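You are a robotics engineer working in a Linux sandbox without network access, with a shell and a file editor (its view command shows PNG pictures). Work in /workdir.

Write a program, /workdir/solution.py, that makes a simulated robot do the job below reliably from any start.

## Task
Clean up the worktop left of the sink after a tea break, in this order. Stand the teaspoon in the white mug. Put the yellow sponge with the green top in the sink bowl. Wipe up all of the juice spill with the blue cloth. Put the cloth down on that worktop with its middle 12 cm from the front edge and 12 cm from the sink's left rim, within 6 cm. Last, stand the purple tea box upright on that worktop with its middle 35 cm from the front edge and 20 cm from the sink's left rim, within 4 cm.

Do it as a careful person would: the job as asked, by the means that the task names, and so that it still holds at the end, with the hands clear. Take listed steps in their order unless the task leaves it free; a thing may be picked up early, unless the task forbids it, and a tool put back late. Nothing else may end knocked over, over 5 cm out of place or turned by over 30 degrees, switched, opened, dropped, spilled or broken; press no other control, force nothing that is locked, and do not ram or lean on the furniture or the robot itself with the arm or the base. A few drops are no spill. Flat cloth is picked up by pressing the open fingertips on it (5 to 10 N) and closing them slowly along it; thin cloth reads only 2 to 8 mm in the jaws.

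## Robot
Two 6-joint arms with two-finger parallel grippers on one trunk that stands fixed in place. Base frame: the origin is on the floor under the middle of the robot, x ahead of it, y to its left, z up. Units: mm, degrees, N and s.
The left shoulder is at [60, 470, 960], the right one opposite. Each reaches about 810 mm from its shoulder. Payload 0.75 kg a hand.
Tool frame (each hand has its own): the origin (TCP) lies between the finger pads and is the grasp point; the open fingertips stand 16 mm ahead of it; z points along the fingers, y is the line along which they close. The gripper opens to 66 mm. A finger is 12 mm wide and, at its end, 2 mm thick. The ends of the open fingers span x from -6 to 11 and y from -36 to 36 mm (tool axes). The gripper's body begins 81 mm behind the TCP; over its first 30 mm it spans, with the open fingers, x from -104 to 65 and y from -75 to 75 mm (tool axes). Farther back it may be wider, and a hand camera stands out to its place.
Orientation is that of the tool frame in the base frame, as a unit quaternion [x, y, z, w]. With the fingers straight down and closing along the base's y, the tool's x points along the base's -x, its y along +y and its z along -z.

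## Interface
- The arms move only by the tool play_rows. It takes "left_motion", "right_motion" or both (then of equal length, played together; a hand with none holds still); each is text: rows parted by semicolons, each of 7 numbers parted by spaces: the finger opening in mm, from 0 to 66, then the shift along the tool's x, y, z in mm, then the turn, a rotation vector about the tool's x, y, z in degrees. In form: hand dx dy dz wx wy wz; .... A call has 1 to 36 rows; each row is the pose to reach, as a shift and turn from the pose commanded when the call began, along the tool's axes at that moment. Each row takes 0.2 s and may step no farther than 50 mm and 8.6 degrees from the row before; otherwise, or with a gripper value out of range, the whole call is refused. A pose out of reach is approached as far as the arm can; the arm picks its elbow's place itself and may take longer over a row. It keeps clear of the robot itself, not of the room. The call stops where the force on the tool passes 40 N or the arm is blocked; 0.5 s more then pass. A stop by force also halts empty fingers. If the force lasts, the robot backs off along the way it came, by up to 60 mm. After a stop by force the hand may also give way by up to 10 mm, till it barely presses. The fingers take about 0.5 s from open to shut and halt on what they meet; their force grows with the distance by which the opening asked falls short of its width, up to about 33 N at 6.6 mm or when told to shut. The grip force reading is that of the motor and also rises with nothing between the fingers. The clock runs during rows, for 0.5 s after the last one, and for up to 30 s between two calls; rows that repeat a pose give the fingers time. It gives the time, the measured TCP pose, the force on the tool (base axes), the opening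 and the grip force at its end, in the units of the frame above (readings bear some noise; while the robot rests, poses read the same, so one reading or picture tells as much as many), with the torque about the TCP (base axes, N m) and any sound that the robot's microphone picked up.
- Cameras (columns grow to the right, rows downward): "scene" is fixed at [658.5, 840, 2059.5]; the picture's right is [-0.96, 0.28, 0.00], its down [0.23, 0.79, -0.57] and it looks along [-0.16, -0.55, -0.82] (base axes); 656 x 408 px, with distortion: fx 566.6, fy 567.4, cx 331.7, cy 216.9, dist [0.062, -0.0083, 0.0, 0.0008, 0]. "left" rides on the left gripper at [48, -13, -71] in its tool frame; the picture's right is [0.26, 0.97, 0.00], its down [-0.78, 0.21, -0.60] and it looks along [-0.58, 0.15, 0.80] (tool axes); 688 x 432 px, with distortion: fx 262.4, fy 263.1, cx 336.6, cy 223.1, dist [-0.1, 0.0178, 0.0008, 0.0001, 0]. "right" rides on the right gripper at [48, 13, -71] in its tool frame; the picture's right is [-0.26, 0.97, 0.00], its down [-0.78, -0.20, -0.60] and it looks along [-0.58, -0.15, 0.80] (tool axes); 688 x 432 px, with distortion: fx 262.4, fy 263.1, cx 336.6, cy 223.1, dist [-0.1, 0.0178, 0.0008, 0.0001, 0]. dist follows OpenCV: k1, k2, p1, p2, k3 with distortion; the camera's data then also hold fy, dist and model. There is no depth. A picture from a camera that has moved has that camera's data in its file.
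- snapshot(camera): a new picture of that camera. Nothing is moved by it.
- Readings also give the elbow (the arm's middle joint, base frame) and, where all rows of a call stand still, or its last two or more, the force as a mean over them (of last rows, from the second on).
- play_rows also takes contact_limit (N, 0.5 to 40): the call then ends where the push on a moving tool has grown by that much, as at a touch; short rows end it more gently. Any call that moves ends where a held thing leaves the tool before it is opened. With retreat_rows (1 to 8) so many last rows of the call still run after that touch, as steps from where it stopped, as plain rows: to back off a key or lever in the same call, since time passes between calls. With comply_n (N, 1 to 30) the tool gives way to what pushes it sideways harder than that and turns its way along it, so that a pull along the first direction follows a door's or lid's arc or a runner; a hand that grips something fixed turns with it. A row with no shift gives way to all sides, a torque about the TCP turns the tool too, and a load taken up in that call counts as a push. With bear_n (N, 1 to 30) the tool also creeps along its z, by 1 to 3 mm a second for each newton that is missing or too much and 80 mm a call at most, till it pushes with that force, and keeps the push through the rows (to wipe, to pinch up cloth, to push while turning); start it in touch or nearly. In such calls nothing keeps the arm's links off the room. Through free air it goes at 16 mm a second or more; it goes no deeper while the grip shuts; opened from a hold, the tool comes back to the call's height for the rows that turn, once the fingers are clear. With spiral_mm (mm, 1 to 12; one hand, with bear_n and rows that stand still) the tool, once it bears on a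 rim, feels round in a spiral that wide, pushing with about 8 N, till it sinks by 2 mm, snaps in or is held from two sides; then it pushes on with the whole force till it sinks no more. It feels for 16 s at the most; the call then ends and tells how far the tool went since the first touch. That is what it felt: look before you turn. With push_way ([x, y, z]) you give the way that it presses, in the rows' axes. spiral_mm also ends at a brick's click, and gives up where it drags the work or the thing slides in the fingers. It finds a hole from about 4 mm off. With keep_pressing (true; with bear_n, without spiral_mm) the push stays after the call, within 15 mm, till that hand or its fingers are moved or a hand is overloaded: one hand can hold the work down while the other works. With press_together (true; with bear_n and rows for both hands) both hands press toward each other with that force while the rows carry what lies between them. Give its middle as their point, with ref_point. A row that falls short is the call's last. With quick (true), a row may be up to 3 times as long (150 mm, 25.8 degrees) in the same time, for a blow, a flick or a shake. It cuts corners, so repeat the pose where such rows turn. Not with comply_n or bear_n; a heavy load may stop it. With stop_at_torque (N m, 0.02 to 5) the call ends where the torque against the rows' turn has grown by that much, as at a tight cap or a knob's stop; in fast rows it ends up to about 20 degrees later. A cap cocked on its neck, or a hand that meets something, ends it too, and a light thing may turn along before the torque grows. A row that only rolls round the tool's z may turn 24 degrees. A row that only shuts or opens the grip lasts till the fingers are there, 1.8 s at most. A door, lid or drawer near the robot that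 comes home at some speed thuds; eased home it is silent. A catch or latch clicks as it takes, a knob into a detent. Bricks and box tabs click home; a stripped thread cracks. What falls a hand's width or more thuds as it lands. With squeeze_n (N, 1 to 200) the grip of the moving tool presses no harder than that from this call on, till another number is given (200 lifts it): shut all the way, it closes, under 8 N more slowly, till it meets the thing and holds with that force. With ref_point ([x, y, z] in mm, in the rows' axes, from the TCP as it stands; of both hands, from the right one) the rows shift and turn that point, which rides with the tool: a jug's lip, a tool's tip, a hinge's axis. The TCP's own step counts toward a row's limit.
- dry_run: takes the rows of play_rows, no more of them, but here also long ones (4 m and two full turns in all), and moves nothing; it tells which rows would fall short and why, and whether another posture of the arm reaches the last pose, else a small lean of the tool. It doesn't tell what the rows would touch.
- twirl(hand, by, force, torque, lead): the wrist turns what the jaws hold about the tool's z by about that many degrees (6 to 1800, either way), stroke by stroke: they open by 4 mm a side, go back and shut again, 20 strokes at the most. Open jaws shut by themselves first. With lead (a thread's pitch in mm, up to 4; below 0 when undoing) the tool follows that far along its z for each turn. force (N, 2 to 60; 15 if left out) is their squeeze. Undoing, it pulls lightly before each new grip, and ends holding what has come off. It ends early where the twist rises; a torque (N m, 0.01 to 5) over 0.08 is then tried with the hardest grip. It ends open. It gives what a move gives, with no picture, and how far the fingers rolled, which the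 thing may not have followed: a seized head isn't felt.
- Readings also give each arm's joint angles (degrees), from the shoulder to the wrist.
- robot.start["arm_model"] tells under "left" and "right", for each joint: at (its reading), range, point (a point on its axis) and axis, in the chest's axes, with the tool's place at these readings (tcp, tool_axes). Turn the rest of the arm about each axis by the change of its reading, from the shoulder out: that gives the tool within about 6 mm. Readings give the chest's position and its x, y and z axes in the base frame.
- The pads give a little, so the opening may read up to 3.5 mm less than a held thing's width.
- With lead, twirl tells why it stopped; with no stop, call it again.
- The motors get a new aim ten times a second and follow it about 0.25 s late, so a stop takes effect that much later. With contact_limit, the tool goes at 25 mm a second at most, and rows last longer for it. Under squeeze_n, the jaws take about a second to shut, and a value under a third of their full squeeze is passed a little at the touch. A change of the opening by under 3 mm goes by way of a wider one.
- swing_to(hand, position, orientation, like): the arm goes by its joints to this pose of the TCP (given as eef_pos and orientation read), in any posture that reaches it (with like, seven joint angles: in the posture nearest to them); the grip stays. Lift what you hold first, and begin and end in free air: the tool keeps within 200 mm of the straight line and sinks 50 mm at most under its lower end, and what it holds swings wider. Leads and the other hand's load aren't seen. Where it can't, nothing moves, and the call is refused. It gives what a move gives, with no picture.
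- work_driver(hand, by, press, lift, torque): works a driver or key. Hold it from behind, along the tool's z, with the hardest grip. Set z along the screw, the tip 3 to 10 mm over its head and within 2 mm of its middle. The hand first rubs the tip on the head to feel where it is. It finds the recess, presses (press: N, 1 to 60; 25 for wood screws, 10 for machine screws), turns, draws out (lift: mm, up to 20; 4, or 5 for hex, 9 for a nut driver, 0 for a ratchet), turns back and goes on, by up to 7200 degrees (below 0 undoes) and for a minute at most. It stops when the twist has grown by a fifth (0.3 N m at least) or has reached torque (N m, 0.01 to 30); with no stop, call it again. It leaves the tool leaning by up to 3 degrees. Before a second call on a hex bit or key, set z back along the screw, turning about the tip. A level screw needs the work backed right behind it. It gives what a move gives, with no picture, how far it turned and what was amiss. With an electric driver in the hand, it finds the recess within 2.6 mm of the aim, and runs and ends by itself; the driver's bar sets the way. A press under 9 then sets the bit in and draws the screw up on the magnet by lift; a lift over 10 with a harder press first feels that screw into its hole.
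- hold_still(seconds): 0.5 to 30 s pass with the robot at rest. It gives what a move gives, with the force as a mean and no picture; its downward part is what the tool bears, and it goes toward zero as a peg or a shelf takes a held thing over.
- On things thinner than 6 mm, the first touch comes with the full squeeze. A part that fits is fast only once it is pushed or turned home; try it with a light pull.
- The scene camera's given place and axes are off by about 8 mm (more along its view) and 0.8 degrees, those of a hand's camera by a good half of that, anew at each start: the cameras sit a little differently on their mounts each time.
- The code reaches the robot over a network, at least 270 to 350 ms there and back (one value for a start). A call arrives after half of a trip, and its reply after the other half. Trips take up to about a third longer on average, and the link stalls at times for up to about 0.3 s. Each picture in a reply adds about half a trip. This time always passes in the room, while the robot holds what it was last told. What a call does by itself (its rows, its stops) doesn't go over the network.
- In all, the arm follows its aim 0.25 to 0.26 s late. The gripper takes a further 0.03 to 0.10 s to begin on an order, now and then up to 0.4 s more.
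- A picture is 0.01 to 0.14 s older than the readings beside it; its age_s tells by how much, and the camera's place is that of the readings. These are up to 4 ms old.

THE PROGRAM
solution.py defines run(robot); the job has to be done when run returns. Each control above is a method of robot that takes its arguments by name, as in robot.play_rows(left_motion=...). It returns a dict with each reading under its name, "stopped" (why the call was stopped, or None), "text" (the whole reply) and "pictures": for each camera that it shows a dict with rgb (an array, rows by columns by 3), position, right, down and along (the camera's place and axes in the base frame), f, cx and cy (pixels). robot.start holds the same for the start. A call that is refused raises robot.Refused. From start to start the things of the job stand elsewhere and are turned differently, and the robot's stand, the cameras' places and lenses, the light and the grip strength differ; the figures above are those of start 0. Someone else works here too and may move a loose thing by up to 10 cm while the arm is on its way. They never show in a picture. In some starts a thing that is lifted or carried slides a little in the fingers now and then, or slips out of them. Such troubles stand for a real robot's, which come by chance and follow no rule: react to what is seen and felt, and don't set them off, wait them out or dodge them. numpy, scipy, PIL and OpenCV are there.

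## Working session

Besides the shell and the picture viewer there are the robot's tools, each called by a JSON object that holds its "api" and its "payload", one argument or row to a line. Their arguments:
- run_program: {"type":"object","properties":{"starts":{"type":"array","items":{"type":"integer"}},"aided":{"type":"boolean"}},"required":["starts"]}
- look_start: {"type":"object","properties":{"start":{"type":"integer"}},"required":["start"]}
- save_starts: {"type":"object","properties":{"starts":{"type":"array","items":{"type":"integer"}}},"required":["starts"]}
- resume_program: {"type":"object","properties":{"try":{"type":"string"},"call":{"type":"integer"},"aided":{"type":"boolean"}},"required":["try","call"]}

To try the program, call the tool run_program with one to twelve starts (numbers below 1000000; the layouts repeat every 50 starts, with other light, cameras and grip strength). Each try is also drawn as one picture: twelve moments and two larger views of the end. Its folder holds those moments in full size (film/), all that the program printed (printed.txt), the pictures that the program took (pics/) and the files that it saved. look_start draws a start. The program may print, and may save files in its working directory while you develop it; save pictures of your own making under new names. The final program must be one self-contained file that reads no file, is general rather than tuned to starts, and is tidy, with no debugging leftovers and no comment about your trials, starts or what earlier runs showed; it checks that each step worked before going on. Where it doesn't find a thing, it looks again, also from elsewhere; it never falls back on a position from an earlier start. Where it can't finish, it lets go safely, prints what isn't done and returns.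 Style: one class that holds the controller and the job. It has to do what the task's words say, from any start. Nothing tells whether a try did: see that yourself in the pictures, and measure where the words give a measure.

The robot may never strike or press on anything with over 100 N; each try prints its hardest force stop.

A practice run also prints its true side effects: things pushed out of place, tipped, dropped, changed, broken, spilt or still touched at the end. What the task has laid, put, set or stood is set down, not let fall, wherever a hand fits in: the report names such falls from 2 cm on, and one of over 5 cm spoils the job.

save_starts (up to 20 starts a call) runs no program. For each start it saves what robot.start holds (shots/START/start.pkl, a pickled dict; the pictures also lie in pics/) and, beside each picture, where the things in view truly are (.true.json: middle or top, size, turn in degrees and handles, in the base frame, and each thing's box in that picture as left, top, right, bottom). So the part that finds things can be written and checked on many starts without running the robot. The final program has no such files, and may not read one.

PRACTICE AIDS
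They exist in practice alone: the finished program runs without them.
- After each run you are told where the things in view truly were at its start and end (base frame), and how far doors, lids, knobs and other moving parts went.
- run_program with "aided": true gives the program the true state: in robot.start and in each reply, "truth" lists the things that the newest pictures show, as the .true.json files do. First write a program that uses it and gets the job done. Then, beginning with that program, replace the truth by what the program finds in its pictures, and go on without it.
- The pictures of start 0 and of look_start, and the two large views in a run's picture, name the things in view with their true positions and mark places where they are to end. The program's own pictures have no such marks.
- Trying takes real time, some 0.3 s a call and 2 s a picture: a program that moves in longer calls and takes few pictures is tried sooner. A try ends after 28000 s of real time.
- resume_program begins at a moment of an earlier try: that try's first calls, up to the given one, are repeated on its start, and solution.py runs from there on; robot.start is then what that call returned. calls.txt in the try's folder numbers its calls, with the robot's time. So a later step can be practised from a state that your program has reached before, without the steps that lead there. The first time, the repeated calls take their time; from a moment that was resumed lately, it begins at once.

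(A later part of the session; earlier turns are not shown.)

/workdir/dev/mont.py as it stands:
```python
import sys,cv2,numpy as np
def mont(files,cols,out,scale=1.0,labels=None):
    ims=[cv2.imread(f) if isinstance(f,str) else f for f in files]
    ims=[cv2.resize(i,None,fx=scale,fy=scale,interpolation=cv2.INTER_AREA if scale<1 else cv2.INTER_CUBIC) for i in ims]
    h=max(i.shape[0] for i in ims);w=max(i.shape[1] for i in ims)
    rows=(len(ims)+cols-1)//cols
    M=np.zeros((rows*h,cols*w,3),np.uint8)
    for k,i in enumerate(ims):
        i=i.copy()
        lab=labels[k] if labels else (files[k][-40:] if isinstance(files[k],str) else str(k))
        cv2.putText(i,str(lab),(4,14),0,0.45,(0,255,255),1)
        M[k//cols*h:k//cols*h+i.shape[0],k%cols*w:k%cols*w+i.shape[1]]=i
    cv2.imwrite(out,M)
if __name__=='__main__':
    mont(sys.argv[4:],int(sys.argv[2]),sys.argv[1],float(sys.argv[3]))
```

```bash
cd /workdir && cmp solution.py dev/final_v10.py && echo same; cat dev/fin.py; ls; ls runs 2>/dev/null | tail -20
```

```text
same
# check of final runs from pics only: fin.py RUN start:mugx,mugy,sinky ...
import sys,glob,json,os,cv2,numpy as np
sys.path.insert(0,'/workdir/dev')
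from mont import mont
def load(d):
    out=[]
    for f in sorted(glob.glob(d+'/pics/*.png')):
        n,c=os.path.basename(f)[:-4].split('_')
        if c=='scene' or not os.path.exists(f[:-4]+'.json'): continue
        out.append((int(n),c,f,json.load(open(f[:-4]+'.json'))))
    return out
def proj(j,p):
    l=(np.array(p)-j['position'])@np.array([j['right'],j['down'],j['along']]).T
    if l[2]<20: return None,0
    x,y=l[:2]/l[2]; r=x*x+y*y; k=1+r*(j['dist'][0]+r*j['dist'][1])
    return np.array([j['f']*x*k+j['cx'],j['fy']*y*k+j['cy']]),np.linalg.norm(l)
def crop(v,p,mm,lab):
    px,d=proj(v[3],p); im=cv2.imread(v[2]); s=max(int(mm*v[3]['f']/d),50)
    c=cv2.getRectSubPix(cv2.copyMakeBorder(im,300,300,300,300,0),(2*s,2*s),tuple(map(float,px+300)))
    c=cv2.resize(c,(240,240),interpolation=cv2.INTER_CUBIC)
    c=(255*(c/max(np.percentile(c,99),1)).clip(0,1)**.8).astype(np.uint8)
    return c,'%s %d%s'%(lab,v[0],v[1][0])
def inside(v,p,m=25):
    px,d=proj(v[3],p); return px is not None and m<px[0]<688-m and m<px[1]<300
run=sys.argv[1]; I=[];L=[]
for a in sys.argv[2:]:
    s,r=a.split(':'); mx,my,sy=map(float,r.split(','))
    V=load(f'/workdir/runs/{run}_start{s}'); mug=[mx,my,940]; spill=[601,sy+217+138,850]
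    R=[v for v in V if v[1]=='right']
    late=[v for v in V if v[0]>R[-1][0] and inside(v,mug)]
    quad=[i for i in range(19,len(V)-4) if V[i][1]=='right' and V[i-3][1]=='left' and all(w[1]=='left' for w in V[i+1:i+5])]
    pre=[v for v in V[3:18] if inside(v,spill,50)]
    T=[crop(V[quad[0]+2],mug,90,s+' mug'),crop((late or [V[quad[0]+3]])[-1],mug,90,s+' mug late'),crop(pre[-1],spill,110,s+' before'),crop(R[-2],spill,110,s+' after'),crop(R[-1],spill,110,s+' after'),crop(V[-1],[640,sy+417,890],130,s+' end')]
    I+=[t[0] for t in T];L+=[t[1] for t in T]
mont(I,6,'/workdir/v/%s.jpg'%os.environ.get('O','a'),1.0,L)
cache
core.py
dev
pics
runs
shots
solution.py
start0
v
034_start343
034_start44
034_start45
034_start46
034_start47
034_start48
034_start49
036_start47
037_start400
037_start401
037_start402
037_start403
037_start404
037_start405
037_start406
037_start407
037_start408
037_start409
037_start447
037_start449
```

```bash
cd /workdir && sed -i 's/spill=\[601,sy+217+138,850\]/spill=[651 if s in os.environ.get("FAR","").split(",") else 601,sy+217+138,850]/' dev/fin.py && export FAR=447,400,402,403,407,408; O=a python3 dev/fin.py 037 447:464,407,-267 449:569,412,-267 400:532,424,-267 401:588,416,-267; O=b python3 dev/fin.py 037 402:685,361,-267 403:594,303,-267 404:534,318,-317 405:428,333,-317; O=c python3 dev/fin.py 037 406:484,420,-267 407:665,377,-267 408:621,321,-267 409:501,291,-317; ls -la v/a.jpg v/b.jpg v/c.jpg; ls runs/037_start400 runs/037_start400/film
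```

```text
-rw-r--r-- 1 agent agent 256672 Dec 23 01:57 v/a.jpg
-rw-r--r-- 1 agent agent 237370 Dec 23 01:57 v/b.jpg
-rw-r--r-- 1 agent agent 258035 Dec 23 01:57 v/c.jpg
runs/037_start400:
calls.txt
film
film.png
pics
printed.txt
solution.py

runs/037_start400/film:
00_0s.png
01_28s.png
02_47s.png
03_83s.png
04_110s.png
05_133s.png
06_168s.png
07_201s.png
08_252s.png
09_311s.png
10_365s.png
11_430s.png
```

View /workdir/v/a.jpg

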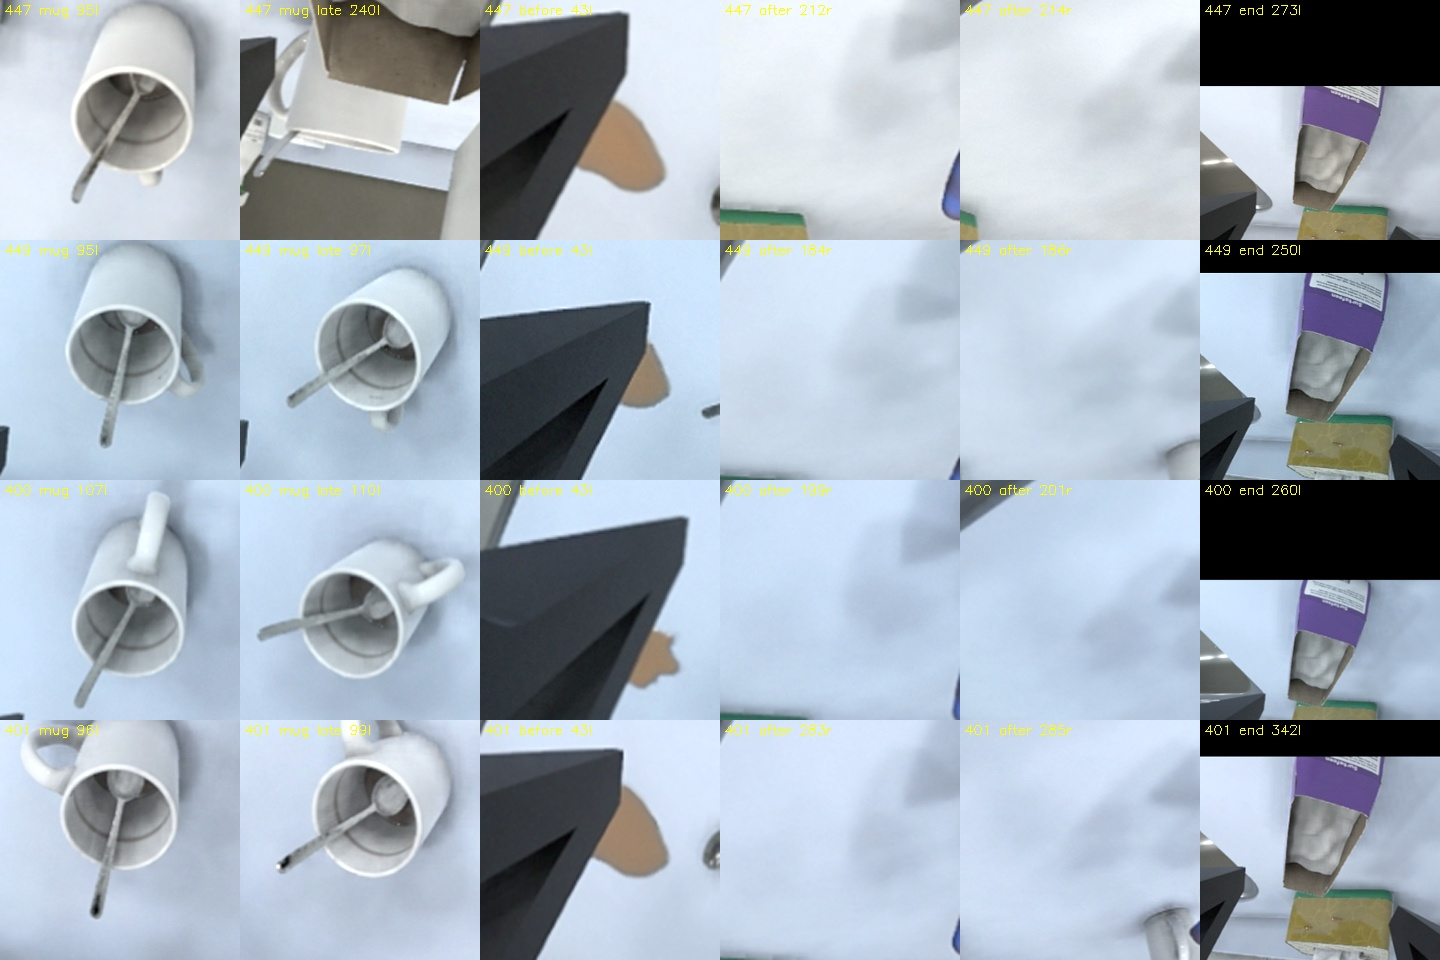

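View /workdir/v/b.jpg

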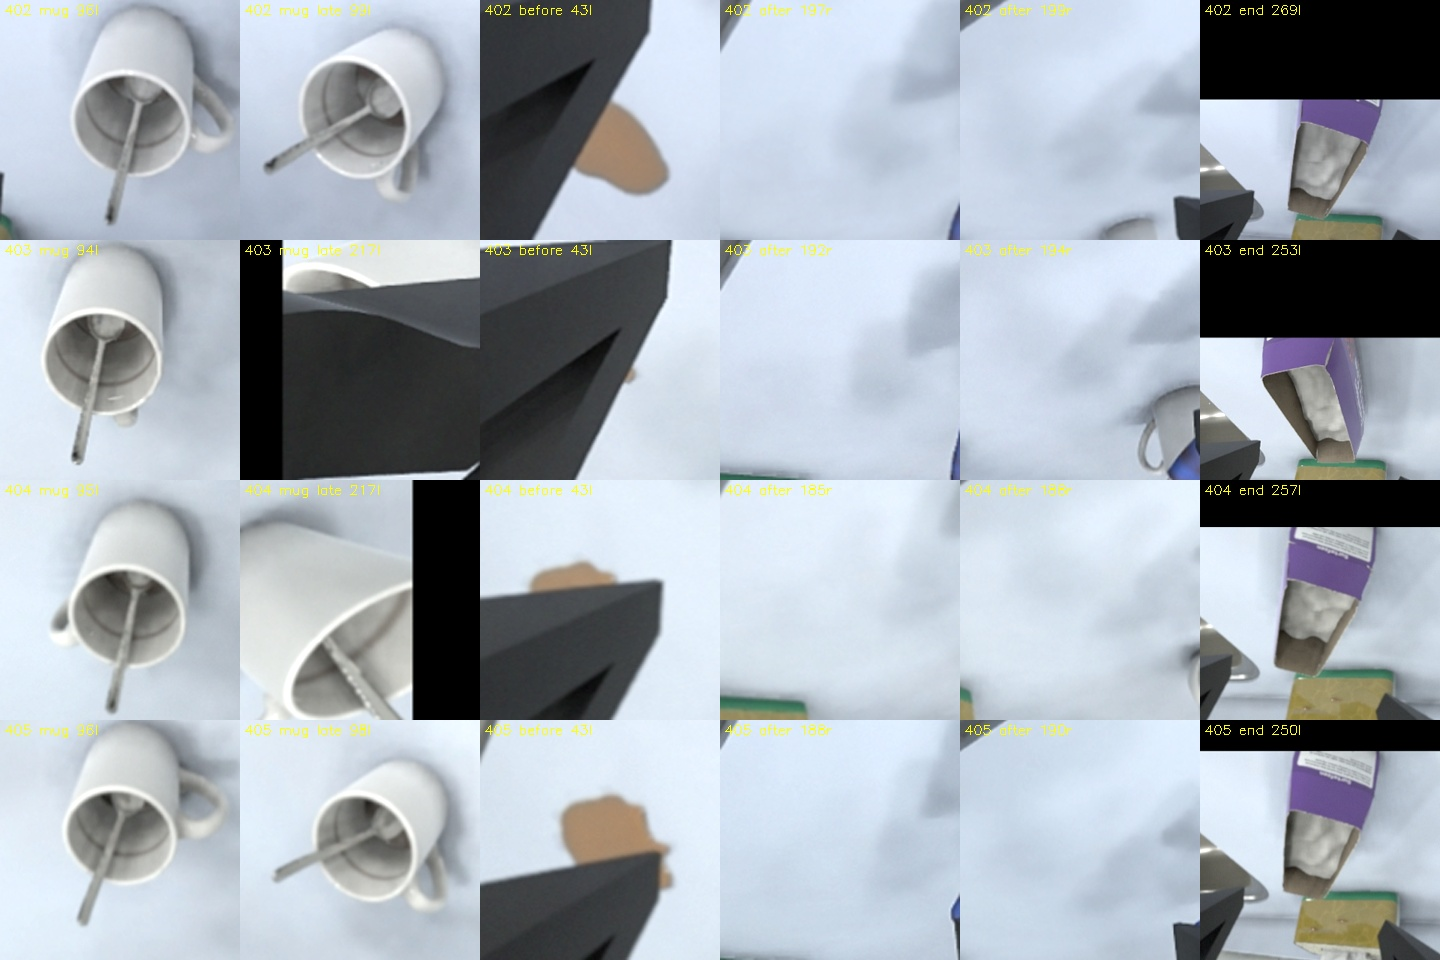

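View /workdir/v/c.jpg

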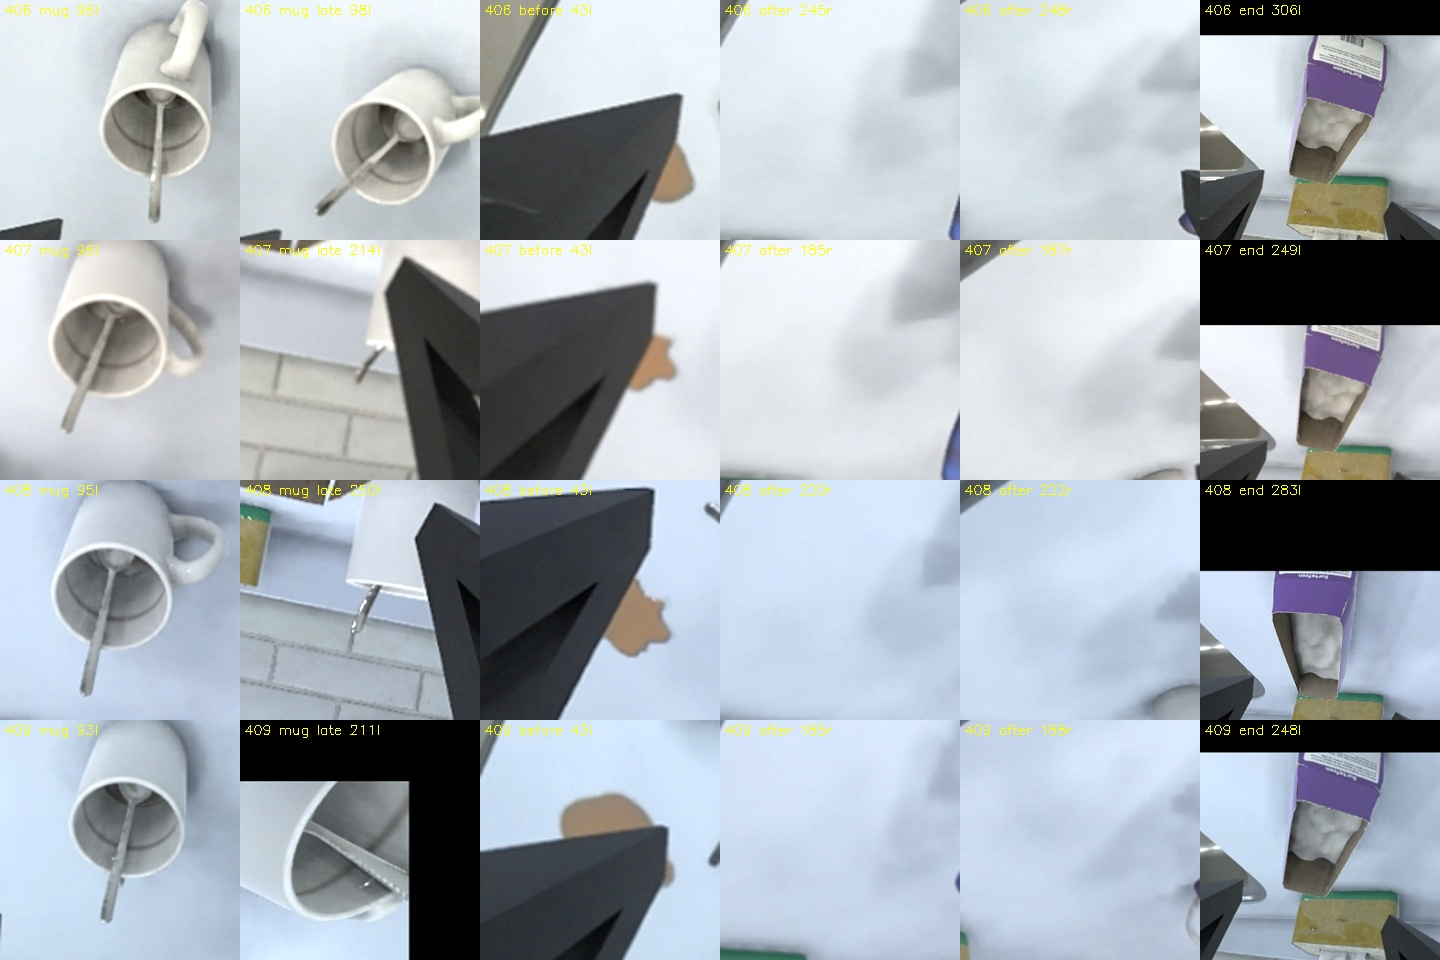

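```bash
cd /workdir; echo; cat runs/037_start402/printed.txt; echo ---; cat runs/037_start401/printed.txt; echo ---; cat runs/037_start406/printed.txt; echo; grep -n -i -E "stop|force|block" runs/037_start402/calls.txt | cut -c1-260 | head -20; head -5 runs/037_start402/calls.txt | cut -c1-250
```

```text
The job is done.
---
put the sponge in the sink: the sponge has left its place
The job is done.
---
put the sponge in the sink: the right arm was stopped: stopped in row 5 (right hand): the held thing left the tool; the commanded pose is now the measured one
The job is done.

1 3.1 s play_rows
2 5.7 s play_rows
3 6.0 s snapshot
4 9.6 s play_rows
5 9.8 s snapshot
```

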